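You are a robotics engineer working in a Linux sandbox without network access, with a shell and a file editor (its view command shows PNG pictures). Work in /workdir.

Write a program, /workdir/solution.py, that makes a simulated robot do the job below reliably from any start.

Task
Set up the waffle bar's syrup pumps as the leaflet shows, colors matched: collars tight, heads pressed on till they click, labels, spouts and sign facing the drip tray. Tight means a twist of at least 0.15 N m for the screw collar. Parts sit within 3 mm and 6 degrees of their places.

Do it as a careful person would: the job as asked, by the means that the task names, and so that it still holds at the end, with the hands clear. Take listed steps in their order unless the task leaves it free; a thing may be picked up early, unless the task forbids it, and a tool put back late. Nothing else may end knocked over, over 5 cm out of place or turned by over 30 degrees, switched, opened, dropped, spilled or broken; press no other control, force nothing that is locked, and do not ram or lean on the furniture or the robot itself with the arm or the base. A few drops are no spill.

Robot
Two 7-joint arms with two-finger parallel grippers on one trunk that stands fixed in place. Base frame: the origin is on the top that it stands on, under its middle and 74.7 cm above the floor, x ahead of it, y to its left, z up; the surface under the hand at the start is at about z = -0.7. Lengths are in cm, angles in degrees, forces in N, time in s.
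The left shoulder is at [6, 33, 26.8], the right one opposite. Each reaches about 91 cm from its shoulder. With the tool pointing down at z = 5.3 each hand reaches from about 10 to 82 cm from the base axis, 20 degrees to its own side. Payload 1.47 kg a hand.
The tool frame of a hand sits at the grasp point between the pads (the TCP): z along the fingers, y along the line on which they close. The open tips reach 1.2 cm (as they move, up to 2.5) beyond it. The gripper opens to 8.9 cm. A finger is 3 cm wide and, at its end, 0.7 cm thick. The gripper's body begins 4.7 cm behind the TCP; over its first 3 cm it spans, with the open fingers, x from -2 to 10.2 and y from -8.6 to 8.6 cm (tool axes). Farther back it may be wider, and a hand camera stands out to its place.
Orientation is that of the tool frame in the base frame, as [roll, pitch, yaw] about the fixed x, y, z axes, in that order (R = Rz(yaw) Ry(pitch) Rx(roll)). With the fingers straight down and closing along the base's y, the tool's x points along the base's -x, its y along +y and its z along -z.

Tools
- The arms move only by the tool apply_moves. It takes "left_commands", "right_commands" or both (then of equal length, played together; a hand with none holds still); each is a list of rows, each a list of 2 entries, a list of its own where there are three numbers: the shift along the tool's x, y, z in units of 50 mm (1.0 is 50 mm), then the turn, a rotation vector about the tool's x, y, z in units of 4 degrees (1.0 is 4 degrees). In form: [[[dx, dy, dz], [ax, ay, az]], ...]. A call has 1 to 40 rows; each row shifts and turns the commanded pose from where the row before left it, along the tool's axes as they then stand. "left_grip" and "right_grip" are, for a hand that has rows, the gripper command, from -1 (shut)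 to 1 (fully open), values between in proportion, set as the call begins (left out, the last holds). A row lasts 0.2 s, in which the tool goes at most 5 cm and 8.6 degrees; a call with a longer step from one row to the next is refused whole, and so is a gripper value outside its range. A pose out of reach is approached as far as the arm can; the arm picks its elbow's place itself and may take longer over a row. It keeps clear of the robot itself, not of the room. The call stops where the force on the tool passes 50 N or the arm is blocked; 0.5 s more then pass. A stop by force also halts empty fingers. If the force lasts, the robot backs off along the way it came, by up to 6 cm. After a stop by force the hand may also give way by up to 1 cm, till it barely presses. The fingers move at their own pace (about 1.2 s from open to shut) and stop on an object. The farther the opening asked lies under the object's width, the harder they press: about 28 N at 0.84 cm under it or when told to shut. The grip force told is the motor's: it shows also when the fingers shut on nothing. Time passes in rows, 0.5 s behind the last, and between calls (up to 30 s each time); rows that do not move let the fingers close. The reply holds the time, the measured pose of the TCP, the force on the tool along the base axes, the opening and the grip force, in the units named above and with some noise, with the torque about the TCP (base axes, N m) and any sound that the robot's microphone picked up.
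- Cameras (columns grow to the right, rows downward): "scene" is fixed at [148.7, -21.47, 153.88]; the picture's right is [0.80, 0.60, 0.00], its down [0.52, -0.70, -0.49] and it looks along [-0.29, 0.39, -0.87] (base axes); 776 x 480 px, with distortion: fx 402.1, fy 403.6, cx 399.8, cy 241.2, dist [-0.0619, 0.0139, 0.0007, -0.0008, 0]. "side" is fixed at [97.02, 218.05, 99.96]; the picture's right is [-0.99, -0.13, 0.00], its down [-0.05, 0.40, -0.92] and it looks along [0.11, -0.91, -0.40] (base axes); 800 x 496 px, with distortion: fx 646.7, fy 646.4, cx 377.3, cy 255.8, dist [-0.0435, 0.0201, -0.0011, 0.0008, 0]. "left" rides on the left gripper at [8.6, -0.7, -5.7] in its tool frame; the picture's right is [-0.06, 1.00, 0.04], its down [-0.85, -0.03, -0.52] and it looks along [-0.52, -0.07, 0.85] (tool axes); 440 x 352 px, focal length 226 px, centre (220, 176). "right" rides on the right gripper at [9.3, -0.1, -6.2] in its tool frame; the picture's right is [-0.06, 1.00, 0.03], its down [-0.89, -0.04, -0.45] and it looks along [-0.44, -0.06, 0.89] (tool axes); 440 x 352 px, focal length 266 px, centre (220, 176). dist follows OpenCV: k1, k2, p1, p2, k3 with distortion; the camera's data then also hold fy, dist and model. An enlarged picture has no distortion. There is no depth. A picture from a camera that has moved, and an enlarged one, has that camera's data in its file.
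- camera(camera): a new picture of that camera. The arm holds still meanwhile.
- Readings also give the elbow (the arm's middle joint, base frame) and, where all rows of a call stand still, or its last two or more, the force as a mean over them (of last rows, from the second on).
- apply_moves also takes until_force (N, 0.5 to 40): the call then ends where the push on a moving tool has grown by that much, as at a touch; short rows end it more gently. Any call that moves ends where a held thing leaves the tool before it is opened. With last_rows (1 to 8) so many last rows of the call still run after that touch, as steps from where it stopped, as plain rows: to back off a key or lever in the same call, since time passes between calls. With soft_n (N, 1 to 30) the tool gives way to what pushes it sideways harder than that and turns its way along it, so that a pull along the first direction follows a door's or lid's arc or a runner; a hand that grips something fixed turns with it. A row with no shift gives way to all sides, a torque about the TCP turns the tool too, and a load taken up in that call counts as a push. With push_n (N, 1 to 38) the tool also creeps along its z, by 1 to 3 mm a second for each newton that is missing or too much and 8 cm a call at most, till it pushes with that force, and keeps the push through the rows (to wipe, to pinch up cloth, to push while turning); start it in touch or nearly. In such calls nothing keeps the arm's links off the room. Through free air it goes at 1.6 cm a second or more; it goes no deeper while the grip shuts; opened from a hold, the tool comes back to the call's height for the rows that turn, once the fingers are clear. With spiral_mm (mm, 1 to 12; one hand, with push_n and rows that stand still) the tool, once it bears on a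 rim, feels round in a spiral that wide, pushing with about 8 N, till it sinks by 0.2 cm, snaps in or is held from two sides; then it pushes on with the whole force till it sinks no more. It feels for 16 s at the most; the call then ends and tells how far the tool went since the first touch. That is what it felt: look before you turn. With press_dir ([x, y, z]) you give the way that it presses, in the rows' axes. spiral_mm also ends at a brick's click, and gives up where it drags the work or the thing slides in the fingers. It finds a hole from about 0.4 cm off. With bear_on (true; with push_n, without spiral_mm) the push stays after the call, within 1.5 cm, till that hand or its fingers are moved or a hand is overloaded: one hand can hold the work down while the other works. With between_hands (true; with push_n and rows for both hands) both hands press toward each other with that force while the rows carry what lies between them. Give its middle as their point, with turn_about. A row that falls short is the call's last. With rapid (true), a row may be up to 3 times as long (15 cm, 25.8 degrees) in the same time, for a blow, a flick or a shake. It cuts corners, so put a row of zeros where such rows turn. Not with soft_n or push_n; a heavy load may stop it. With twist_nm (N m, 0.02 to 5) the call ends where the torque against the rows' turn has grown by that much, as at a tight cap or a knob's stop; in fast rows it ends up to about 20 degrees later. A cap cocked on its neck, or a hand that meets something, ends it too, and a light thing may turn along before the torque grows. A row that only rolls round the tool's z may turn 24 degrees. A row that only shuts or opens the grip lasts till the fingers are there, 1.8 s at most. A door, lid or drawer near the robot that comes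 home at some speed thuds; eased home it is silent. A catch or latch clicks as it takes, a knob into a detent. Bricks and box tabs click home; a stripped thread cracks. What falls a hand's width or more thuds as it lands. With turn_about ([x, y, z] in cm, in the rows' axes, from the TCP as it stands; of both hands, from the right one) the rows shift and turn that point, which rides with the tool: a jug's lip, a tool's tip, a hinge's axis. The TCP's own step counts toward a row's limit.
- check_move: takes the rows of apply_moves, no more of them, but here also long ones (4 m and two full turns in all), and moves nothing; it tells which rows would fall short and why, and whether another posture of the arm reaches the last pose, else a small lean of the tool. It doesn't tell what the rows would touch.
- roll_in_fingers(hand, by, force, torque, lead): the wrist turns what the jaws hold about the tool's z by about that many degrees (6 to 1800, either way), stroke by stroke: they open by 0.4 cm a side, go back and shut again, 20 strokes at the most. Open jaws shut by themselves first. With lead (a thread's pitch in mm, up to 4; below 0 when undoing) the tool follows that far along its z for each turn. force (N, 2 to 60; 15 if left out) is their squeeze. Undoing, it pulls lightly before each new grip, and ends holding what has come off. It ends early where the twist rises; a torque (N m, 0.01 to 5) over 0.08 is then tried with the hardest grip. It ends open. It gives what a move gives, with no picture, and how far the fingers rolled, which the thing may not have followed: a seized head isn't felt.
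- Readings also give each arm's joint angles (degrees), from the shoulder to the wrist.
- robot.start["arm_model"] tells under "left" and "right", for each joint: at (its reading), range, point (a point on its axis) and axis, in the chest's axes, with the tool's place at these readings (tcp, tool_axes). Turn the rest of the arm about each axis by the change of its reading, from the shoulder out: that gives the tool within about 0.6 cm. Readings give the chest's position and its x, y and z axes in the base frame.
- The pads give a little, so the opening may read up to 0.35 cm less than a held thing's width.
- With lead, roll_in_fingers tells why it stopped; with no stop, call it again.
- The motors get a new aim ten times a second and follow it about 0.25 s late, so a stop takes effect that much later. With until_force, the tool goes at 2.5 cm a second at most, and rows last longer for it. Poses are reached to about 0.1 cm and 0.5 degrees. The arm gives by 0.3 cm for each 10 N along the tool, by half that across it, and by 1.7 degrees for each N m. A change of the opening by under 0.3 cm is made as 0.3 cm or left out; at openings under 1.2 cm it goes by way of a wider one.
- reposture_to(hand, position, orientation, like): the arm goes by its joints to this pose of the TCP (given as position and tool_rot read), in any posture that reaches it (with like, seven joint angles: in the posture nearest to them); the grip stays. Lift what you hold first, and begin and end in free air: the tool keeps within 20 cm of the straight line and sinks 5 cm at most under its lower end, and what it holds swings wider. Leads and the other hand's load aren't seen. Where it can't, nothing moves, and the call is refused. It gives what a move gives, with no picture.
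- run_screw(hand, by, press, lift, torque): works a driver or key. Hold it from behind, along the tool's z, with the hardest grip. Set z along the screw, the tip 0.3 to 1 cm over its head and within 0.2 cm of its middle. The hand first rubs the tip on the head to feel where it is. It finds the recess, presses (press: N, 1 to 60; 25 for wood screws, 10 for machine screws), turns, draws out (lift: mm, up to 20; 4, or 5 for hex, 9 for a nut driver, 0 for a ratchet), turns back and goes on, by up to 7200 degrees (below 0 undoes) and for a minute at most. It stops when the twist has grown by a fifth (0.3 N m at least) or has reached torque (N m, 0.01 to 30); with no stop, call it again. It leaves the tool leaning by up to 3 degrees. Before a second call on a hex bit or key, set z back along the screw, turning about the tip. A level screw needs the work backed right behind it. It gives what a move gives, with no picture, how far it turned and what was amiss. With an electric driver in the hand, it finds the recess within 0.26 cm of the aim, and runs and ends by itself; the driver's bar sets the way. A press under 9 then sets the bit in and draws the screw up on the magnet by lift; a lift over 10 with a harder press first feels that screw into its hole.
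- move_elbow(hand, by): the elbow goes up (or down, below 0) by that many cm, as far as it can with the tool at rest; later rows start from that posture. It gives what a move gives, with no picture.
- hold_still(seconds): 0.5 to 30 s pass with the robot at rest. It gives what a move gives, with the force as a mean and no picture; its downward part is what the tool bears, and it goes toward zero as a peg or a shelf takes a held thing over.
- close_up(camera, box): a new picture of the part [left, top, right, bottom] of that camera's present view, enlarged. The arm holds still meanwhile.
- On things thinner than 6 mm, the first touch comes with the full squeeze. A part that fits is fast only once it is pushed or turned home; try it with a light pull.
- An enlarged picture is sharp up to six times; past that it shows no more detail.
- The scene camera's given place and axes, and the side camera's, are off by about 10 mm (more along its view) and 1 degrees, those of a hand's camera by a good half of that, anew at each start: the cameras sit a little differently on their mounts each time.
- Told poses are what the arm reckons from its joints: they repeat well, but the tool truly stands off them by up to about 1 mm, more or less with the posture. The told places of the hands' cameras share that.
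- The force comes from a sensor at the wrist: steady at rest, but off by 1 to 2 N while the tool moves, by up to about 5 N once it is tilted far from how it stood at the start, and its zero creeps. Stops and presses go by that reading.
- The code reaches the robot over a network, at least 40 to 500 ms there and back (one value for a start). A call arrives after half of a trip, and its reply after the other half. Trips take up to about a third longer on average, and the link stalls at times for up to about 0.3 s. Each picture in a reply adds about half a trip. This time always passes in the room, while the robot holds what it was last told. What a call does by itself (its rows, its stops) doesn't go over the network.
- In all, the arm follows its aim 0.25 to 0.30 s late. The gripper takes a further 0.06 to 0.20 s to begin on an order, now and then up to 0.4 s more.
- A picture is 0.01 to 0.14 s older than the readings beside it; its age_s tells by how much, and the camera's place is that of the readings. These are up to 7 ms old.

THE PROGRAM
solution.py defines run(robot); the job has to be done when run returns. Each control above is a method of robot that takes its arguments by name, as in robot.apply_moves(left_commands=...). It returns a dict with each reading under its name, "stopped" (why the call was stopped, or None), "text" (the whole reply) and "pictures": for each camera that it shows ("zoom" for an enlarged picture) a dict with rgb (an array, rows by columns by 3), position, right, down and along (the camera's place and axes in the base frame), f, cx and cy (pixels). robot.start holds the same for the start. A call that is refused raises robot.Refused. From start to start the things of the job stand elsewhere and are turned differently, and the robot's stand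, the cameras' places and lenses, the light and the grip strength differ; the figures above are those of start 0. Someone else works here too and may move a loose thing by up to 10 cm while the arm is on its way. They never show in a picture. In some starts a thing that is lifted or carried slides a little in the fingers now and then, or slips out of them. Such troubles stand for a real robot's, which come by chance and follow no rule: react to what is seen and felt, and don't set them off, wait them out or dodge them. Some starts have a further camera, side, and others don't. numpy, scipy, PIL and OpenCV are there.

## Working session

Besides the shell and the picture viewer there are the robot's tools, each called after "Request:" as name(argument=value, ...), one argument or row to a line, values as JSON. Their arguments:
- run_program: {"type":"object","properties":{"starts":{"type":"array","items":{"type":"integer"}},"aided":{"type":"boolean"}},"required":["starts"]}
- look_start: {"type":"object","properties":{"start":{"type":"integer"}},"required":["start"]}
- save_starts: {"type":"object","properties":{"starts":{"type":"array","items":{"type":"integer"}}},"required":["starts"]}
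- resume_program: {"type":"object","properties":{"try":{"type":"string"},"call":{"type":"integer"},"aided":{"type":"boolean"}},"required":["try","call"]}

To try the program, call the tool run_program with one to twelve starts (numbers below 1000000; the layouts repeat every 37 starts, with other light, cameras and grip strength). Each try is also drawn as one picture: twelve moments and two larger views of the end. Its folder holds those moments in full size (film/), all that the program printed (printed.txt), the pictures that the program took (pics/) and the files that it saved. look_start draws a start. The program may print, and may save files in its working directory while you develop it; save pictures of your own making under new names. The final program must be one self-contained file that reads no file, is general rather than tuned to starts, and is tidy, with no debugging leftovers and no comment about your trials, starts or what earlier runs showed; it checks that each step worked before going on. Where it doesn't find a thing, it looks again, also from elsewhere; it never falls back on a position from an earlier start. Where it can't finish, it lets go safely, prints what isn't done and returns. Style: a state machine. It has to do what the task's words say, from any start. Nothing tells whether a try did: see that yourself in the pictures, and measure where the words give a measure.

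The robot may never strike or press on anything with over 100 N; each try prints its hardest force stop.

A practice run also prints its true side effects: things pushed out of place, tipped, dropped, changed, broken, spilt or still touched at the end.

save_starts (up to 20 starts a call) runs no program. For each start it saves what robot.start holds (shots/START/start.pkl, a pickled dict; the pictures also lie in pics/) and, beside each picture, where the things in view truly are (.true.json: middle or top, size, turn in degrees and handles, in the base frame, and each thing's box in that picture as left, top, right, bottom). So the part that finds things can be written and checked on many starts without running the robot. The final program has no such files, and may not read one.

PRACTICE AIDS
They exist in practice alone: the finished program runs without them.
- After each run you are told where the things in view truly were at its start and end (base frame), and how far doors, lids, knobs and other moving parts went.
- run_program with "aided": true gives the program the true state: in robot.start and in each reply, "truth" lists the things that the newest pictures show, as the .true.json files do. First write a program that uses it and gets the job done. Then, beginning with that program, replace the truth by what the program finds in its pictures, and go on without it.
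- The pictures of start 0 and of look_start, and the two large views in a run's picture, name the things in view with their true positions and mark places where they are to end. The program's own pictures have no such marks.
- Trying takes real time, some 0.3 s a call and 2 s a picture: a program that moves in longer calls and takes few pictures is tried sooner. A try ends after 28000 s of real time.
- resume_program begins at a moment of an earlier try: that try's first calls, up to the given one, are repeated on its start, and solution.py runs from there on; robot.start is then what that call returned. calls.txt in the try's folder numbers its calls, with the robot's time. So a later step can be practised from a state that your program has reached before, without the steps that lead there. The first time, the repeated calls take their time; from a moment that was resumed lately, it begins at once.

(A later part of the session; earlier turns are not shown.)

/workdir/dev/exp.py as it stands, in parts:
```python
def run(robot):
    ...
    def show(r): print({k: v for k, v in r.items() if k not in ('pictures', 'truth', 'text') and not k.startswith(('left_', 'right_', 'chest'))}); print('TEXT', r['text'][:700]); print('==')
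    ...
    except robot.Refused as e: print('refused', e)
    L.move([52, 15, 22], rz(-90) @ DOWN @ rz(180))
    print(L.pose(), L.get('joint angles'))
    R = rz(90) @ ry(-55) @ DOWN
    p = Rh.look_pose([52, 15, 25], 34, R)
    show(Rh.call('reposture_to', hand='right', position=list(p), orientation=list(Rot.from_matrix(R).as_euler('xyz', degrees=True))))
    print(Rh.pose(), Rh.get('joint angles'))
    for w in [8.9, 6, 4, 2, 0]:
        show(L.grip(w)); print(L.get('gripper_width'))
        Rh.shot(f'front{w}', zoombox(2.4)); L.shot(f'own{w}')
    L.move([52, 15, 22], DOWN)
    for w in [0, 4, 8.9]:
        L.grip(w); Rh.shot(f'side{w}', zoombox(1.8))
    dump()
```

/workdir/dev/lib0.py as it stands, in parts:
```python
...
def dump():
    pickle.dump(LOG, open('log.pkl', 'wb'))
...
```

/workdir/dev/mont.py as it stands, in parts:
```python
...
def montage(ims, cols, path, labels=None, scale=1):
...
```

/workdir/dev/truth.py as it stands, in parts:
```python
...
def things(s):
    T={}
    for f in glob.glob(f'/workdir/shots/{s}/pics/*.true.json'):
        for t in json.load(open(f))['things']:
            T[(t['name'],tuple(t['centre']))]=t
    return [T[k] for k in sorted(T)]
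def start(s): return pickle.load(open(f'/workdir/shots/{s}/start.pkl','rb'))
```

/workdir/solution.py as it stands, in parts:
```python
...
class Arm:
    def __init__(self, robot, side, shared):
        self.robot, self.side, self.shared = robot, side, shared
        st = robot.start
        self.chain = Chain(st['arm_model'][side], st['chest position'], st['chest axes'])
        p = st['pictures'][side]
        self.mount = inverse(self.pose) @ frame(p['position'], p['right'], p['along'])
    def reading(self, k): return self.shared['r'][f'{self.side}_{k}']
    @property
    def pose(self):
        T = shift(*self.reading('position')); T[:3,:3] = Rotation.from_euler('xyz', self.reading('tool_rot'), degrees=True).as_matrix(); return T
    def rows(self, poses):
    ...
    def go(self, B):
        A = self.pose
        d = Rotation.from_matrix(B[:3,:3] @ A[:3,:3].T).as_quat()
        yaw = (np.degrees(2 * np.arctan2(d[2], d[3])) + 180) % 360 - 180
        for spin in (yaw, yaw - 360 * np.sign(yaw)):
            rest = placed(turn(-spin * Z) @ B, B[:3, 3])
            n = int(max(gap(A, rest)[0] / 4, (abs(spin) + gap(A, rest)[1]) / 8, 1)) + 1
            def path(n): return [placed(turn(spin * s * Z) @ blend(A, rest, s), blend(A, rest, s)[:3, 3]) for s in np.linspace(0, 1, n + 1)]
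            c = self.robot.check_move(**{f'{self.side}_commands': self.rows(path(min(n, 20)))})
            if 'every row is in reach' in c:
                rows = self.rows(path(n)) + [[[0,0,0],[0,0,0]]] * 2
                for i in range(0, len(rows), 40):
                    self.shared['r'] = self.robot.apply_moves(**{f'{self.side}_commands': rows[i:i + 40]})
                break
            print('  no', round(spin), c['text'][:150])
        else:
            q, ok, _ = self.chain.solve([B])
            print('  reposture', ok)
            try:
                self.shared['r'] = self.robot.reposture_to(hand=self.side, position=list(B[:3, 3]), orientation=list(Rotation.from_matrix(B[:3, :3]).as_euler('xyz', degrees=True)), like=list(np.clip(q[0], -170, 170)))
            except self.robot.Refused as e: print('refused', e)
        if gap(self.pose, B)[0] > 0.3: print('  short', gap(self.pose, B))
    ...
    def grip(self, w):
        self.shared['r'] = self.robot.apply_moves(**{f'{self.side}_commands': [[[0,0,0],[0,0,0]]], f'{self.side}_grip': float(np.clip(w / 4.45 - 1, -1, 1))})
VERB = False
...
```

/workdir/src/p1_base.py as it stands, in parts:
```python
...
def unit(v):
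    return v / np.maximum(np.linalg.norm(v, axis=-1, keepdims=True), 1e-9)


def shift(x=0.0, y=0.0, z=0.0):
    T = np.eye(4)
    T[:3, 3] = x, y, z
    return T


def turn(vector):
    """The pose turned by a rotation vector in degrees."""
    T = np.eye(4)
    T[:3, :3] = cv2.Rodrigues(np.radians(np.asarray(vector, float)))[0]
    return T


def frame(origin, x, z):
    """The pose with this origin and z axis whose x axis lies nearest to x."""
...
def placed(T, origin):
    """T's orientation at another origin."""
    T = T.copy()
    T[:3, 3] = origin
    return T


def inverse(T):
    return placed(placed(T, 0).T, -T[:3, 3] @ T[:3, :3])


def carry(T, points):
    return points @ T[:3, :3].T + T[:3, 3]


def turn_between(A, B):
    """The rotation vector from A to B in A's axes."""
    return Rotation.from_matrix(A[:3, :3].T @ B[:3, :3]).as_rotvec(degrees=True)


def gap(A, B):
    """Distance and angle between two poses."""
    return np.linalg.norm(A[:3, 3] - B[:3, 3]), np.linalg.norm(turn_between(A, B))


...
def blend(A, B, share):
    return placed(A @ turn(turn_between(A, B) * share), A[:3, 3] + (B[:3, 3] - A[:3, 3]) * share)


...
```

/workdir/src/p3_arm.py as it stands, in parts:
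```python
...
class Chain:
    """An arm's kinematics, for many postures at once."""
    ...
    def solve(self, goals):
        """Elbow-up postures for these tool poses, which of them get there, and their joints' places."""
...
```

View /workdir/tmp/m1.png

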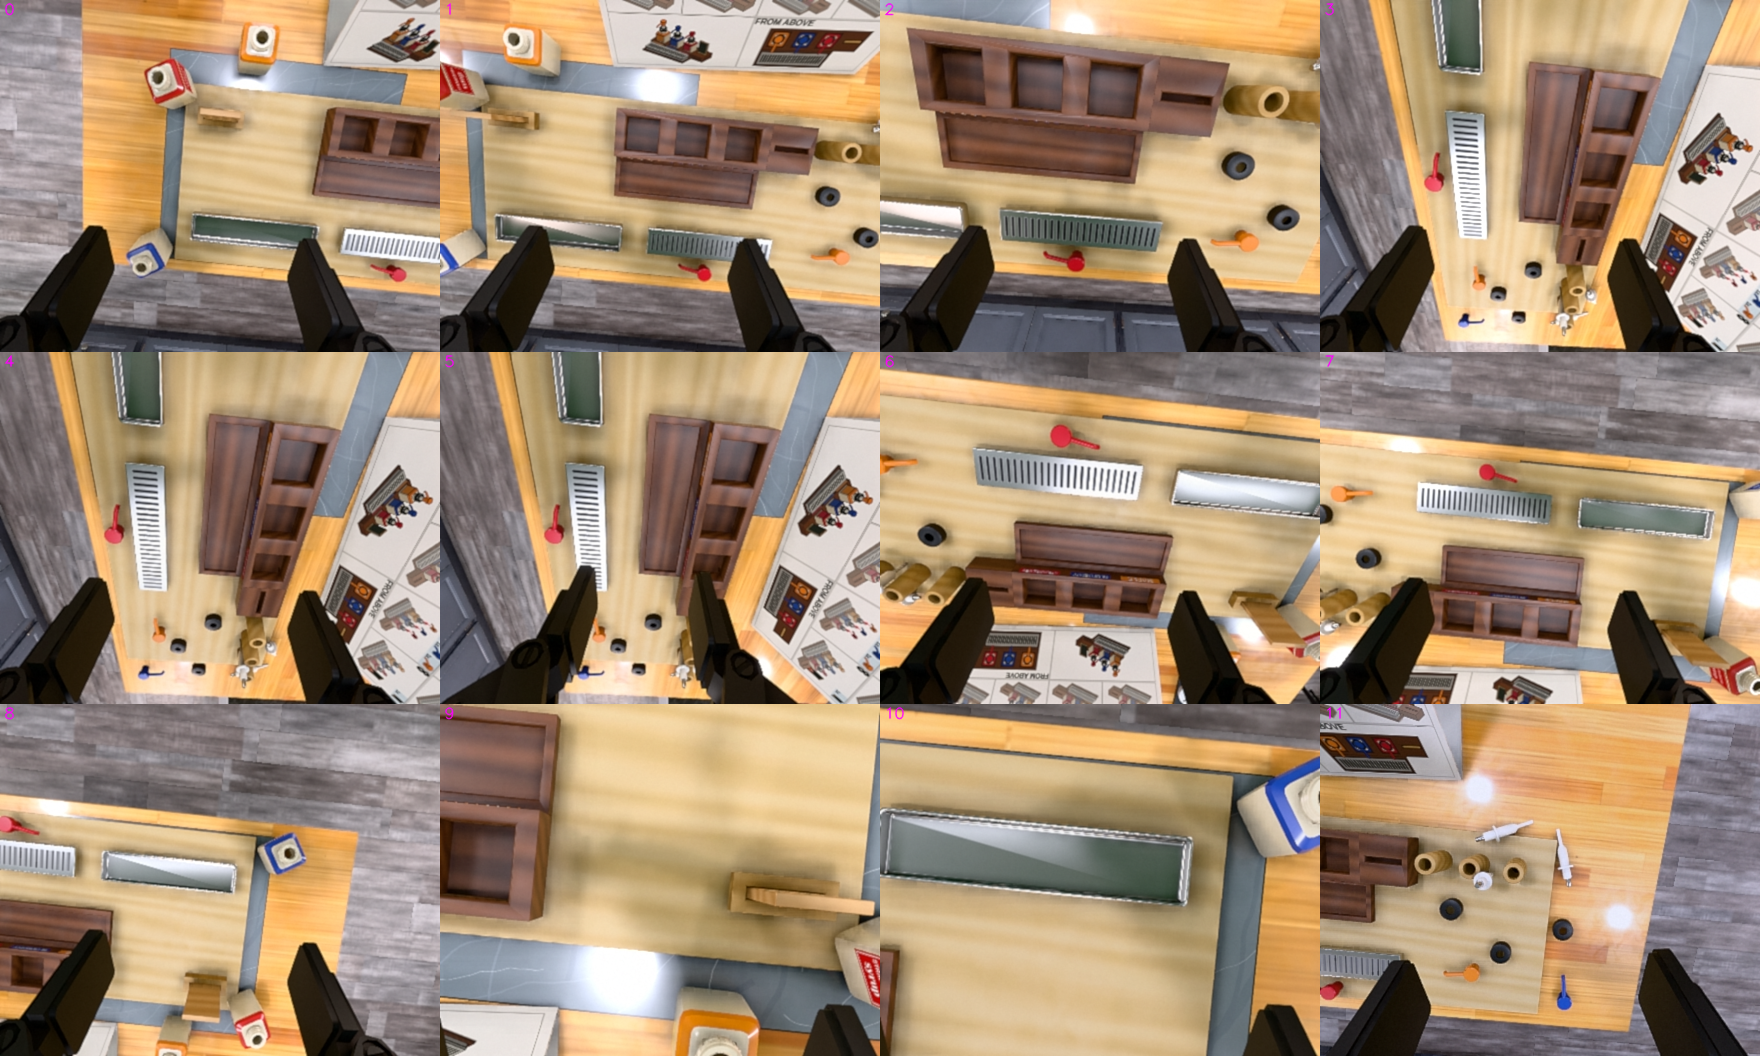

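View /workdir/tmp/m2.png

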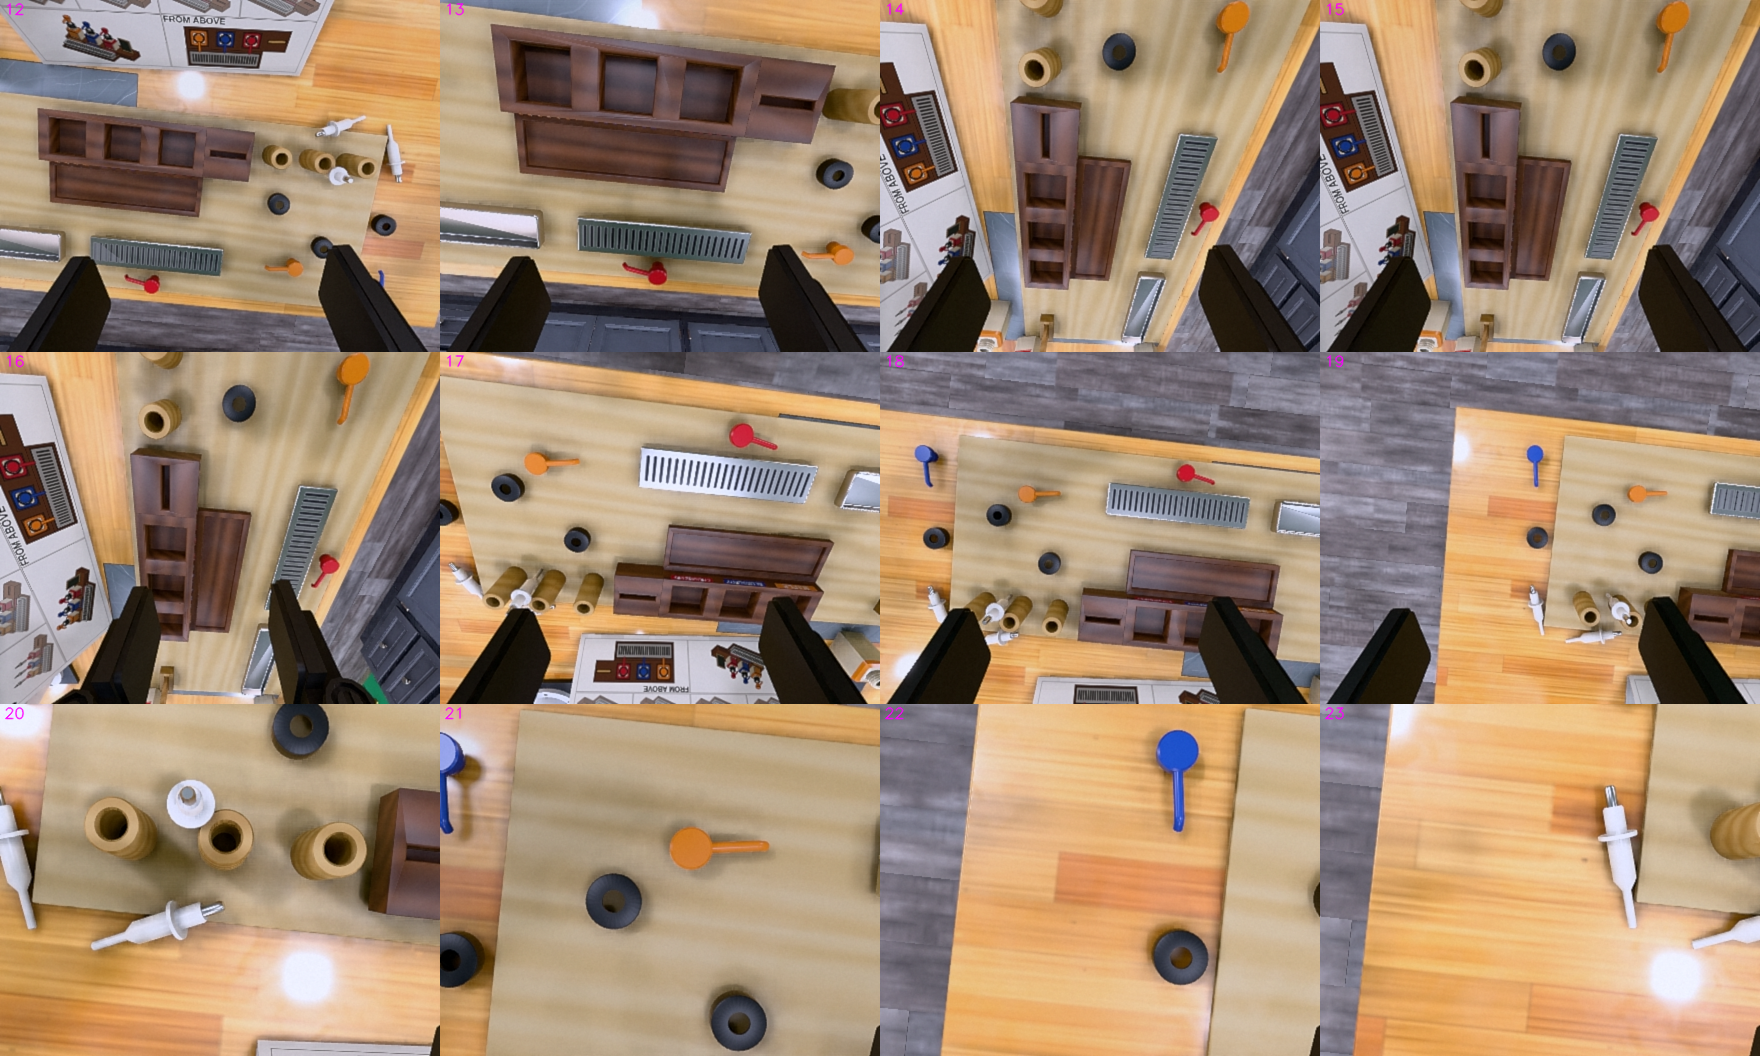

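```bash
cd /workdir && python -c "
from dev.truth import *
for t in things(1): print(t)
"; cat > dev/aid.py <<'EOF'

import pickle, os
LOG = []
STILL = [[0,0,0],[0,0,0]]
class Arm:
    def __init__(self, robot, side, shared):
        self.robot, self.side, self.shared = robot, side, shared
        st = pickle.load(open(f'/workdir/shots/{START}/start.pkl','rb'))
        self.chain = Chain(st['arm_model'][side], st['chest position'], st['chest axes'])
        p = st['pictures'][side]
        T = shift(*st[side+'_position']); T[:3,:3] = Rotation.from_euler('xyz', st[side+'_tool_rot'], degrees=True).as_matrix()
        self.mount = inverse(T) @ frame(p['position'], p['right'], p['along'])
    def reading(self, k): return self.shared['r'].get(f'{self.side}_{k}')
    @property
    def pose(self):
        T = shift(*self.reading('position')); T[:3,:3] = Rotation.from_euler('xyz', self.reading('tool_rot'), degrees=True).as_matrix(); return T
    def rows(self, poses):
        return [[list((inverse(A) @ B)[:3, 3] / 5), list(turn_between(A, B) / 4)] for A, B in zip(poses, poses[1:])]
    def send(self, rows, **kw):
        self.shared['r'] = r = self.robot.apply_moves(**{f'{self.side}_commands': rows}, **kw)
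        return r
    def tell(self, tag=''):
        r = self.shared['r']
        extra = {k: v for k, v in r.items() if k not in ('pictures','text','truth','t','chest position','chest axes','arm_model') and not k.startswith(('left_','right_')) and 'joints allow' not in k and v is not None}
        print(f'[{tag}]', self.side, self.reading('position'), self.reading('tool_rot'), 'F', self.reading('mean force') or self.reading('force'), 'M', self.reading('moment'), 'w', self.reading('gripper_width'), self.reading('gripper_force'), extra)
    def line(self, B, step=2.0, still=2, **kw):
        A = self.pose; d, a = gap(A, B)
        n = int(max(d / step, a / 8)) + 1
        return self.send(self.rows([blend(A, B, s) for s in np.linspace(0, 1, n + 1)]) + [STILL] * still, **kw)
    def by(self, dx=0, dy=0, dz=0, **kw): return self.line(shift(dx, dy, dz) @ self.pose, **kw)
    def go(self, B):
        A = self.pose
        d = Rotation.from_matrix(B[:3,:3] @ A[:3,:3].T).as_quat()
        yaw = (np.degrees(2 * np.arctan2(d[2], d[3])) + 180) % 360 - 180
        for spin in (yaw, yaw - 360 * np.sign(yaw)):
            rest = placed(turn(-spin * Z) @ B, B[:3, 3])
            n = int(max(gap(A, rest)[0] / 4, (abs(spin) + gap(A, rest)[1]) / 8, 1)) + 1
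            def path(n): return [placed(turn(spin * s * Z) @ blend(A, rest, s), blend(A, rest, s)[:3, 3]) for s in np.linspace(0, 1, n + 1)]
            c = self.robot.check_move(**{f'{self.side}_commands': self.rows(path(min(n, 20)))})
            if 'every row is in reach' in c:
                rows = self.rows(path(n)) + [STILL] * 2
                for i in range(0, len(rows), 40): self.send(rows[i:i + 40])
                break
            print('  no', round(spin), c['text'][:150])
        else:
            q, ok, _ = self.chain.solve([B])
            print('  reposture', ok)
            try:
                self.shared['r'] = self.robot.reposture_to(hand=self.side, position=list(B[:3, 3]), orientation=list(Rotation.from_matrix(B[:3, :3]).as_euler('xyz', degrees=True)), like=list(np.clip(q[0], -170, 170)))
            except self.robot.Refused as e: print('refused', e)
        if gap(self.pose, B)[0] > 0.3: print('  short', gap(self.pose, B))
    def over(self, B, h=22, above=3):
        if self.pose[2,3] < h - 1: self.line(placed(self.pose, [*self.pose[:2,3], h]), step=3)
        self.go(placed(B, [*B[:2,3], h]))
        self.line(shift(0,0,above) @ B, step=3)
    def look(self, at, eye, spin=0):
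        d = unit(np.array(at, float) - eye)
        C = frame(eye, np.cross(d, Z), d) @ turn(spin * Z)
        self.go(C @ inverse(self.mount))
    def shot(self, tag, zoom=1, at=None):
        c = np.array([220, 176.])
        if at is not None:
            q = carry(inverse(self.pose @ self.mount), np.array(at, float)); f = pickle.load(open(f'/workdir/shots/{START}/start.pkl','rb'))['pictures'][self.side]['f']
            c = c + f * q[:2] / q[2]
        h = np.array([220, 176]) / zoom; c = np.clip(c, h, np.array([440,352]) - h)
        r = self.robot.close_up(camera=self.side, box=[float(v) for v in (*(c - h), *(c + h))])
        LOG.append(dict(tag=tag, side=self.side, pic=r['pictures']['zoom'], read={k: v for k, v in self.shared['r'].items() if k not in ('pictures', 'text', 'truth')}, truth=r.get('truth')))
        pickle.dump(LOG, open('log.pkl', 'wb'))
        return r.get('truth')
    def grip(self, w):
        return self.send([STILL], **{f'{self.side}_grip': float(np.clip(w / 4.45 - 1, -1, 1))})
def truth(robot, name=None):
    t = robot.camera(camera='scene')['truth']
    return [x for x in t if name is None or name in x['name']]
def tpose(t): return shift(*t['centre']) @ turn(t['yaw'] * Z) @ turn(t['tilt'] * X)
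def tip(w): return 2.53 - 5.2 + np.sqrt(5.2 ** 2 - (w / 2 - 1) ** 2)
def arms(robot):
    sh = {'r': robot.start}
    return Arm(robot, 'left', sh), Arm(robot, 'right', sh)
def T0(name):
    import sys; sys.path.insert(0, '/workdir')
    from dev.truth import things
    return [t for t in things(START) if name in t['name']]
EOF
cat > dev/e1.py <<'EOF'
START = 1
def run(robot):
    L, R = arms(robot)
    c = T0('caddy')[0]; C = tpose(c) @ shift(-3.75, 3.85, -1.9); print(C.round(2))
    L.go(placed(L.pose, [45, 35, 30]))
    t = T0('tray')[0]; T = tpose(t) @ shift(0, 0, -0.9)
    G = frame((0, -2.6, 0.9 + tip(0.3)), -X, -Z)   # in tray frame
    R.grip(2.5)
    R.over(T @ G); R.shot('over tray')
    R.line(T @ G, step=0.5, until_force=8); R.tell('down')
    R.grip(0); R.tell('shut')
    R.by(dz=10); R.tell('lifted'); R.shot('lifted')
    print(truth(robot, 'tray'))
    P = C @ shift(0, -7.85, 0.6)
    R.over(P @ G, h=14, above=2.0); R.tell('over')
    L.look(P[:3,3], (P @ [24, -6, 14, 1])[:3]); L.shot('tray over', 2, P[:3,3])
    R.line(shift(0,0,-0.5) @ P @ G, step=0.3, until_force=6); R.tell('down')
    print(truth(robot, 'tray'))
    L.shot('tray down', 2, P[:3,3])
    R.grip(1.5); R.tell('open'); R.by(dz=12)
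    print(truth(robot, 'tray'))
    L.shot('tray in', 2, P[:3,3]); L.shot('tray in', 4, (P @ [12,0,1,1])[:3])
    t = T0('grate')[0]; T = tpose(t) @ shift(0, 0, -0.7)
    G = frame((0, 0, 0.6 + tip(5.4)), -X, -Z)
    R.grip(6.6)
    R.over(T @ G, h=14); R.line(T @ G, step=0.5, until_force=8); R.tell('down')
    R.grip(0); R.tell('shut')
    R.by(dz=16); R.tell('lifted'); R.shot('lifted')
    print(truth(robot, 'grate'))
    p = (R.pose @ inverse(G))
    L.look(p[:3,3], (p @ [26, 3, 1, 1])[:3]); L.shot('grate', 2, (p @ [12,0,0.7,1])[:3]); L.shot('grate', 4, (p @ [12,0,0.7,1])[:3])
EOF
cat src/p1_base.py src/p3_arm.py dev/aid.py dev/e1.py > solution.py
```

```text
{'name': 'blue pump head', 'centre': [66.6, 40.5, 0.3], 'size': [2.8, 6.8, 2.5], 'yaw': -88.0, 'tilt': 0, 'foot_top_z': [-0.9, 1.6], 'box': [351, 234, 357, 250]}
{'name': 'blueberry syrup crock', 'centre': [60.3, -49.7, 3.6], 'size': [5.4, 5.4, 9.0], 'yaw': 115.0, 'tilt': 0, 'foot_top_z': [-0.9, 8.1]}
{'name': 'drip grate', 'centre': [60.1, -1.4, 0.6], 'size': [24.0, 5.4, 1.4], 'yaw': 84.0, 'tilt': 0, 'foot_top_z': [-0.1, 1.3], 'box': [16, 215, 175, 249]}
{'name': 'long drip tray', 'centre': [57.1, -30.2, 0.8], 'size': [24.0, 5.4, 1.8], 'yaw': 84.0, 'tilt': 0, 'foot_top_z': [-0.1, 1.7]}
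{'name': 'maple syrup crock', 'centre': [25.6, -30.8, 3.6], 'size': [5.4, 5.4, 9.0], 'yaw': -7.0, 'tilt': 0, 'foot_top_z': [-0.9, 8.1]}
{'name': 'orange pump head', 'centre': [62.1, 21.7, 1.1], 'size': [2.8, 6.8, 2.5], 'yaw': 2.0, 'tilt': 0, 'foot_top_z': [-0.1, 2.4], 'box': [222, 226, 265, 247]}
{'name': 'pump barrel', 'centre': [36.7, 30.3, 0.7], 'size': [2.7, 2.7, 10.2], 'yaw': 21.0, 'tilt': 74, 'foot_top_z': [-2.1, 3.6], 'box': [279, 44, 358, 84]}
{'name': 'pump barrel', 'centre': [41.4, 40.2, 0.2], 'size': [2.7, 2.7, 10.2], 'yaw': 97.0, 'tilt': 81, 'foot_top_z': [-2.4, 2.7], 'box': [378, 56, 404, 140]}
{'name': 'pump barrel', 'centre': [44.2, 27.6, 5.0], 'size': [2.7, 2.7, 10.2], 'yaw': -23.0, 'tilt': 0, 'foot_top_z': [-0.1, 10.1], 'box': [291, 131, 319, 161]}
{'name': 'red pump head', 'centre': [64.9, -4.2, 1.1], 'size': [2.8, 6.8, 2.5], 'yaw': -17.0, 'tilt': 0, 'foot_top_z': [-0.1, 2.4], 'box': [69, 248, 111, 269]}
{'name': 'screw collar', 'centre': [50.3, 20.5, 0.7], 'size': [3.8, 3.8, 1.6], 'yaw': 58.0, 'tilt': 0, 'foot_top_z': [-0.1, 1.5], 'box': [221, 158, 249, 186]}
{'name': 'screw collar', 'centre': [54.6, 40.2, -0.1], 'size': [3.8, 3.8, 1.6], 'yaw': -178.0, 'tilt': 0, 'foot_top_z': [-0.9, 0.7], 'box': [349, 175, 379, 202]}
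{'name': 'screw collar', 'centre': [58.6, 28.9, 0.7], 'size': [3.8, 3.8, 1.6], 'yaw': 89.0, 'tilt': 0, 'foot_top_z': [-0.1, 1.5], 'box': [275, 203, 302, 228]}
{'name': 'strawberry syrup crock', 'centre': [30.9, -44.5, 4.1], 'size': [5.4, 5.4, 9.0], 'yaw': -162.0, 'tilt': 10, 'foot_top_z': [-1.0, 9.2]}
{'name': 'syrup caddy', 'centre': [43.9, -1.9, 1.8], 'size': [33.5, 15.7, 3.8], 'yaw': 84.0, 'tilt': 0, 'foot_top_z': [-0.1, 3.7], 'box': [0, 66, 192, 192]}
{'name': 'waffle bar sign', 'centre': [35.8, -36.5, 5.3], 'size': [5.6, 0.8, 10.0], 'yaw': -96.0, 'tilt': 0, 'foot_top_z': [0.3, 10.3]}
```

Request:
run_program(
  starts=[1],
  aided=true,
)

```text
start 1: the program ran to its end; ended at 67 s after 40 calls; force stops 0; side effects: wafflebar leaflet is still touched; picture: runs/011_start1/film.png
truly, at the start (base frame, cm): maple syrup crock middle [25.6, -30.8, 3.6], turned -7.0 degrees; blueberry syrup crock middle [60.3, -49.7, 3.6], turned 115.0 degrees; strawberry syrup crock middle [30.9, -44.5, 4.1], turned -162.0 degrees; pump barrel middle [36.7, 30.3, 0.7], turned 21.0 degrees; pump barrel middle [44.2, 27.6, 5.0], turned -23.0 degrees; pump barrel middle [41.4, 40.2, 0.2], turned 97.0 degrees; long drip tray middle [57.1, -30.2, 0.8], turned 84.0 degrees; drip grate middle [60.1, -1.4, 0.6], turned 84.0 degrees; waffle bar sign middle [35.8, -36.5, 5.3], turned -96.0 degrees; screw collar middle [50.3, 20.5, 0.7], turned 58.0 degrees; screw collar middle [58.6, 28.9, 0.7], turned 89.0 degrees; screw collar middle [54.6, 40.2, -0.1], turned -178.0 degrees; orange pump head middle [62.1, 21.7, 1.1], turned 2.0 degrees; blue pump head middle [66.6, 40.5, 0.3], turned -88.0 degrees; red pump head middle [64.9, -4.2, 1.1], turned -17.0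 degrees; syrup caddy middle [43.9, -1.9, 1.8], turned 84.0 degrees
truly, at the end (base frame, cm): maple syrup crock middle [25.6, -30.8, 3.6], turned -7.0 degrees; blueberry syrup crock middle [60.3, -49.7, 3.6], turned 115.0 degrees; strawberry syrup crock middle [30.9, -44.5, 4.1], turned -162.0 degrees; pump barrel middle [36.7, 30.3, 0.7], turned 21.0 degrees; pump barrel middle [44.2, 27.6, 5.0], turned -23.0 degrees; pump barrel middle [41.4, 40.2, 0.2], turned 97.0 degrees; long drip tray middle [47.5, -6.1, 1.5], turned 84.0 degrees; drip grate middle [62.6, -1.4, 0.6], turned 88.0 degrees; waffle bar sign middle [35.8, -36.5, 5.3], turned -96.0 degrees; screw collar middle [50.3, 20.5, 0.7], turned 58.0 degrees; screw collar middle [58.6, 28.8, 0.7], turned 91.0 degrees; screw collar middle [54.6, 40.2, -0.1], turned -178.0 degrees; orange pump head middle [62.2, 21.9, 1.1], turned 3.0 degrees; blue pump head middle [66.6, 40.5, 0.3], turned -88.0 degrees; red pump head middle [66.0, -4.8, 1.1], turned -9.0 degrees; syrup board middle [50.9, -3.4, 2.7], turned 84.0 degrees
 -0.08, -0.01] w 0.29 25.3 {}
[{'name': 'long drip tray', 'centre': [57.1, -30.2, 10.8], 'size': [24.0, 5.4, 1.8], 'yaw': 84.0, 'tilt': 0, 'foot_top_z': [9.9, 11.7]}]
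[over] right [50.15, -6.37, 5.77] [-179.7, -0.2, -96.2] F [-0.01, 0.16, -1.27] M [0.02, -0.05, -0.01] w 0.29 25.1 {}
[down] right [50.1, -6.32, 3.98] [179.9, 0.3, -95.8] F [-0.7, -0.9, 0.6] M [0.15, -0.02, -0.04] w 0.29 25.0 {'stopped': "stopped in row 10 (right hand): the force on the tool changed by as much as was asked; the commanded pose now lies on the row's line, as far along as the tool got", 'the left upper arm leant on something, up to 28 N': '', 'stopped in row 10 (right hand)': "the force on the tool changed by as much as was asked; the commanded pose now lies on the row's line, as far along as the tool got"}
[{'name': 'long drip tray', 'centre': [47.5, -6.1, 1.5], 'size': [24.0, 5.4, 1.8], 'yaw': 84.0, 'tilt': 0, 'foot_top_z': [0.6, 2.4]}]
[open] right [50.11, -6.31, 3.99] [180.0, 0.3, -95.8] F [-0.32, -0.6, 0.24] M [0.09, -0.06, 0.0] w 1.49 0.0 {'the left upper arm leant on something, up to 26 N': ''}
[{'name': 'long drip tray', 'centre': [47.5, -6.1, 1.5], 'size': [24.0, 5.4, 1.8], 'yaw': 84.0, 'tilt': 0, 'foot_top_z': [0.6, 2.4]}]
[down] right [60.26, -1.33, 3.4] [-179.4, 0.4, -96.3] F [-0.5, -0.1, 0.0] M [0.01, -0.07, -0.02] w 6.6 0.1 {'stopped': "stopped in row 8 (right hand): the force on the tool changed by as much as was asked; the commanded pose now lies on the row's line, as far along as the tool got", 'the left upper arm leant on something, up to 26 N': '', 'stopped in row 8 (right hand)': "the force on the tool changed by as much as was asked; the commanded pose now lies on the row's line, as far along as the tool got"}
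[shut] right [60.27, -1.24, 3.71] [-179.4, 0.6, -96.2] F [-0.8, -0.13, 2.1] M [0.02, 0.01, -0.01] w 0.0 21.9 {'the left upper arm leant on something, up to 25 N': ''}
[lifted] right [60.29, -1.34, 7.11] [-179.5, 0.4, -96.2] F [0.0, -0.3, 0.2] M [0.03, 0.0, -0.02] w 0.0 23.1 {'stopped': 'stopped in row 3 (right hand): the held thing left the tool; the commanded pose is now the measured one', 'the left upper arm leant on something, up to 25 N': '', 'stopped in row 3 (right hand)': 'the held thing left the tool; the commanded pose is now the measured one'}
[{'name': 'drip grate', 'centre': [62.6, -1.4, 0.6], 'size': [24.0, 5.4, 1.4], 'yaw': 88.0, 'tilt': 0, 'foot_top_z': [-0.1, 1.3]}]
  short (np.float64(8.019487539777334), np.float64(26.641843642655484))
```

```bash
cd /workdir && cat > dev/show.py <<'EOF'
import sys, pickle, glob
sys.path.insert(0,'/workdir')
from dev.mont import montage
d = sys.argv[1] if len(sys.argv)>1 and sys.argv[1]!='-' else sorted(glob.glob('/workdir/runs/*'))[-1]
L = pickle.load(open(d+'/log.pkl','rb'))
if isinstance(L, dict): L = L['log']
idx = list(range(len(L)))
if len(sys.argv)>2: idx = eval('idx['+sys.argv[2]+']')
montage([L[i]['pic']['rgb'] for i in idx], min(4,len(idx)), '/workdir/tmp/m.png', [f"{i} {L[i]['tag']}" for i in idx])
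print(d, len(L))
EOF
python dev/show.py; cat runs/011_start1/printed.txt | cut -c1-250 | head -20
```

```text
/workdir/runs/011_start1 9
[[ 0.1  -0.99  0.   39.68]
 [ 0.99  0.1   0.   -5.23]
 [ 0.    0.    1.   -0.1 ]
 [ 0.    0.    0.    1.  ]]
  no 84 right hand would fall short: row 8, 9, 10, 11 (row 8: joint 7 at its end (1 is at the shoulder); short by 1.8 cm and 7.0 degrees; another posture of t
[down] right [59.68, -30.45, 3.28] [179.9, 0.2, -96.1] F [-0.22, -0.18, 0.19] M [0.04, -0.05, 0.0] w 2.52 0.0 {}
[shut] right [59.69, -30.44, 3.29] [179.9, 0.2, -96.1] F [-0.28, -0.12, 0.3] M [0.04, -0.03, -0.01] w 0.29 25.3 {}
[lifted] right [59.68, -30.4, 13.3] [180.0, 0.3, -96.1] F [-0.43, -0.01, -0.97] M [0.02, -0.08, -0.01] w 0.29 25.3 {}
[{'name': 'long drip tray', 'centre': [57.1, -30.2, 10.8], 'size': [24.0, 5.4, 1.8], 'yaw': 84.0, 'tilt': 0, 'foot_top_z': [9.9, 11.7]}]
[over] right [50.15, -6.37, 5.77] [-179.7, -0.2, -96.2] F [-0.01, 0.16, -1.27] M [0.02, -0.05, -0.01] w 0.29 25.1 {}
[down] right [50.1, -6.32, 3.98] [179.9, 0.3, -95.8] F [-0.7, -0.9, 0.6] M [0.15, -0.02, -0.04] w 0.29 25.0 {'stopped': "stopped in row 10 (right hand): the force on the tool changed by as much as was asked; the commanded pose now lies on the row's l
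[{'name': 'long drip tray', 'centre': [47.5, -6.1, 1.5], 'size': [24.0, 5.4, 1.8], 'yaw': 84.0, 'tilt': 0, 'foot_top_z': [0.6, 2.4]}]
[open] right [50.11, -6.31, 3.99] [180.0, 0.3, -95.8] F [-0.32, -0.6, 0.24] M [0.09, -0.06, 0.0] w 1.49 0.0 {'the left upper arm leant on something, up to 26 N': ''}
[{'name': 'long drip tray', 'centre': [47.5, -6.1, 1.5], 'size': [24.0, 5.4, 1.8], 'yaw': 84.0, 'tilt': 0, 'foot_top_z': [0.6, 2.4]}]
[down] right [60.26, -1.33, 3.4] [-179.4, 0.4, -96.3] F [-0.5, -0.1, 0.0] M [0.01, -0.07, -0.02] w 6.6 0.1 {'stopped': "stopped in row 8 (right hand): the force on the tool changed by as much as was asked; the commanded pose now lies on the row's lin
[shut] right [60.27, -1.24, 3.71] [-179.4, 0.6, -96.2] F [-0.8, -0.13, 2.1] M [0.02, 0.01, -0.01] w 0.0 21.9 {'the left upper arm leant on something, up to 25 N': ''}
[lifted] right [60.29, -1.34, 7.11] [-179.5, 0.4, -96.2] F [0.0, -0.3, 0.2] M [0.03, 0.0, -0.02] w 0.0 23.1 {'stopped': 'stopped in row 3 (right hand): the held thing left the tool; the commanded pose is now the measured one', 'the left upper arm lea
[{'name': 'drip grate', 'centre': [62.6, -1.4, 0.6], 'size': [24.0, 5.4, 1.4], 'yaw': 88.0, 'tilt': 0, 'foot_top_z': [-0.1, 1.3]}]
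  short (np.float64(8.019487539777334), np.float64(26.641843642655484))
```

View /workdir/tmp/m.png

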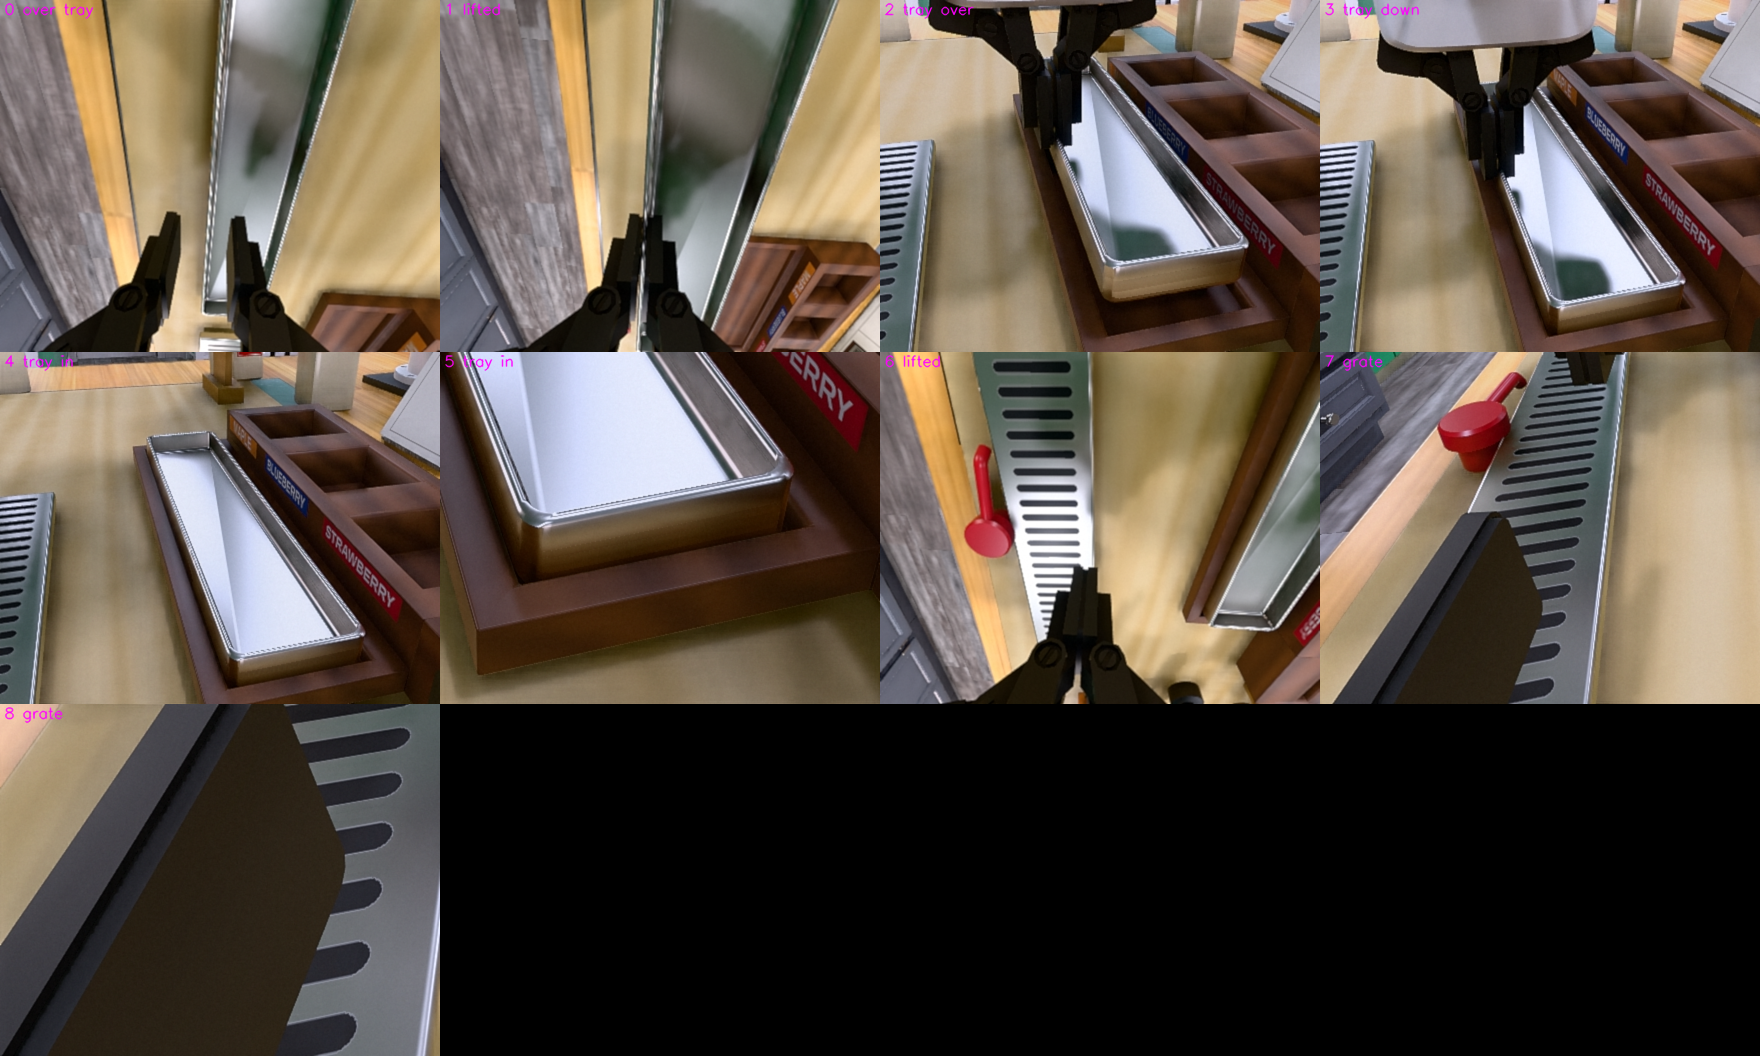

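View /workdir/runs/011_start1/film.png

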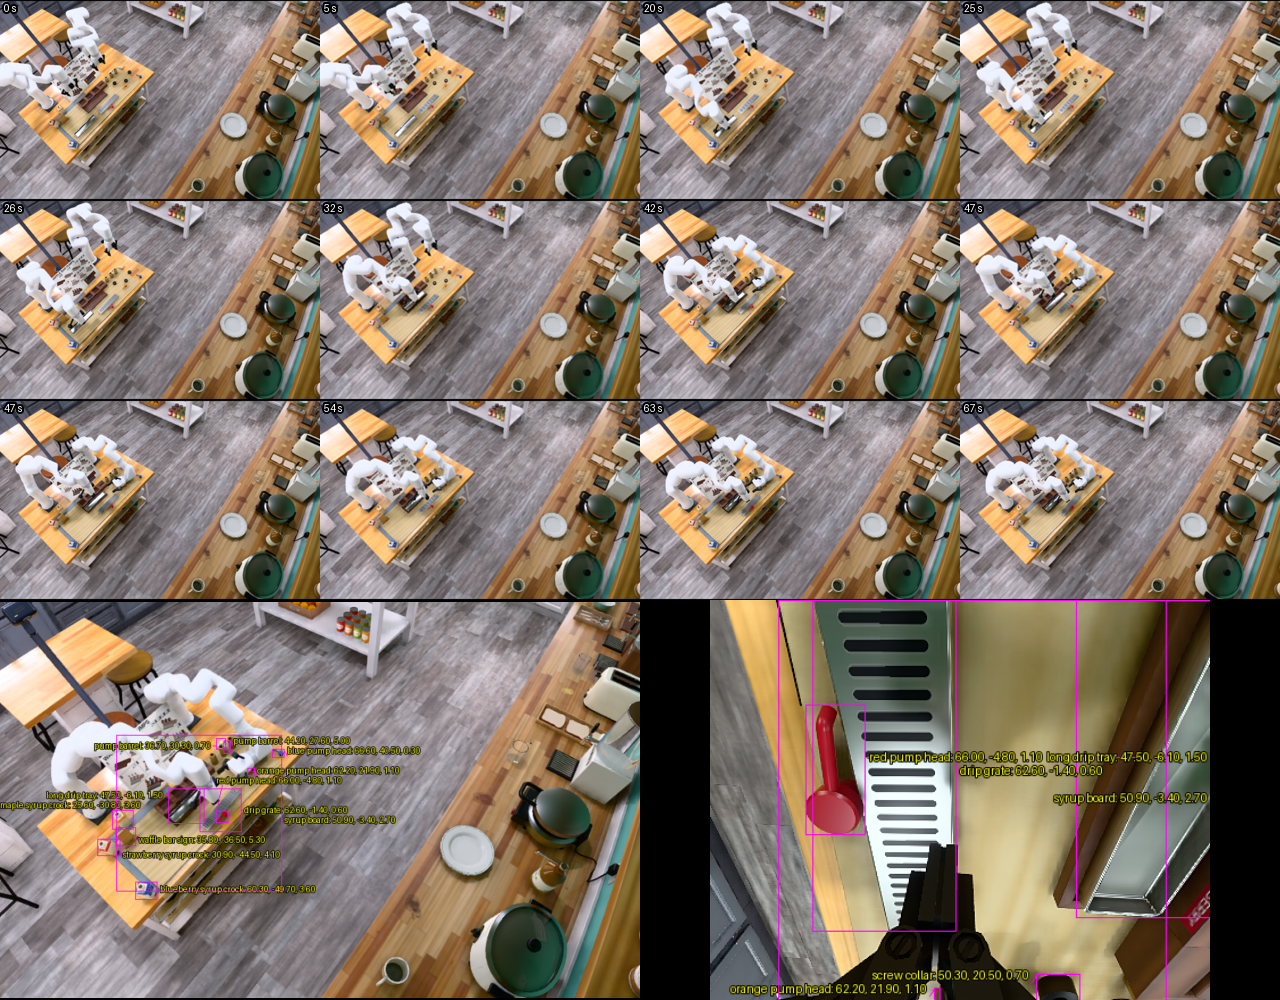

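```bash
cd /workdir
cat >> dev/aid.py <<'EOF'
def fixed(robot, cam, at, tag, zoom=6):
    p = pickle.load(open(f'/workdir/shots/{START}/start.pkl','rb'))['pictures'][cam]
    q = carry(inverse(frame(p['position'], p['right'], p['along'])), np.array(at, float)[:3])
    c = np.array([p['cx'], p['cy']]) + p['f'] * q[:2] / q[2]
    h = np.array([50, 40]) * 6 / zoom
    r = robot.close_up(camera=cam, box=[float(v) for v in (*(c - h), *(c + h))])
    pic = dict(r['pictures']['zoom']); pic['rgb'] = cv2.resize(pic['rgb'], (440, 352), interpolation=cv2.INTER_AREA)
    LOG.append(dict(tag=tag, side=cam, pic=pic)); pickle.dump(LOG, open('log.pkl', 'wb'))
def brief(ts): return [(t['name'], t['centre'], t['yaw'], t['tilt']) for t in ts]
EOF
python -c "
from dev.truth import *
for t in things(0): print(t['name'],t['centre'],t['yaw'],t['tilt'])
"
cat > dev/e2.py <<'EOF'
START = 0
def run(robot):
    L, R = arms(robot)
    c = T0('caddy')[0]; C = tpose(c) @ shift(-3.75, 3.85, -1.9)
    L.go(placed(L.pose, [35, 50, 30]))
    t = T0('tray')[0]; T = tpose(t) @ shift(0, 0, -0.9)
    G = frame((0, -2.6, 0.9 + tip(0.3)), X, -Z)   # in tray frame
    R.grip(2.5)
    R.over(T @ G)
    R.line(T @ G, step=0.5, until_force=8)
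    R.grip(0)
    R.by(dz=10)
    P = C @ shift(0, -7.85, 0.7)
    R.over(P @ G, h=14, above=1.5)
    R.line(shift(0,0,-0.5) @ P @ G, step=0.3, until_force=6)
    R.grip(1.5); R.by(dz=12)
    print(brief(truth(robot, 'tray')), P[:3,3])
    t = T0('grate')[0]; T = tpose(t) @ shift(0, 0, -0.7)
    G = frame((0, 0, 0.6 + tip(5.4)), X, -Z)
    R.grip(6.6)
    R.over(T @ G, h=14); R.line(T @ G, step=0.5, until_force=8); R.tell('down')
    fixed(robot, 'side', T[:3,3], 'grasp')
    R.grip(0); R.tell('shut')
    R.by(dz=16); R.tell('lifted'); R.shot('lifted')
    print(brief(truth(robot, 'grate')))
    p = (R.pose @ inverse(G))
    fixed(robot, 'side', p[:3,3], 'lifted')
    R.go(R.pose @ turn(-60 * Y))
    p = (R.pose @ inverse(G))
    fixed(robot, 'side', p[:3,3], 'tilted'); fixed(robot, 'scene', p[:3,3], 'tilted')
    R.go(R.pose @ turn(60 * Y))
    P = C @ shift(0, -7.85, 2.0)
    R.over(shift(0,0,0) @ P @ G, h=14, above=2.5)
    fixed(robot, 'side', P[:3,3], 'over')
    R.line(shift(0,0,-1.5) @ P @ G, step=0.3, until_force=6); R.tell('down')
    print(brief(truth(robot, 'grate')), (R.pose @ inverse(G))[:3,3])
    fixed(robot, 'side', P[:3,3], 'down'); R.shot('down')
EOF
cat src/p1_base.py src/p3_arm.py dev/aid.py dev/e2.py > solution.py
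```

```text
blue pump head [42.7, 47.4, 1.3] 109.0 0
blueberry syrup crock [58.6, -36.5, 3.8] -59.0 0
drip grate [61.2, 11.8, 0.8] 95.0 0
long drip tray [63.6, -17.1, 1.0] 95.0 0
maple syrup crock [33.7, -31.8, 3.8] -36.0 0
orange pump head [56.1, 39.6, 1.3] -94.0 0
pump barrel [32.1, 38.9, 0.9] 45.0 74
pump barrel [34.2, 32.3, 1.1] 25.0 80
pump barrel [44.7, 40.8, 1.1] 18.0 81
red pump head [64.6, 41.5, 1.3] 103.0 0
screw collar [42.4, 33.3, 0.9] 91.0 0
screw collar [49.1, 47.8, 0.9] 50.0 0
screw collar [68.3, 14.1, 0.9] 134.0 0
strawberry syrup crock [52.7, -19.5, 4.6] 95.0 0
syrup caddy [45.3, 8.3, 2.0] 95.0 0
waffle bar sign [43.8, -27.2, 5.5] -85.0 0
```

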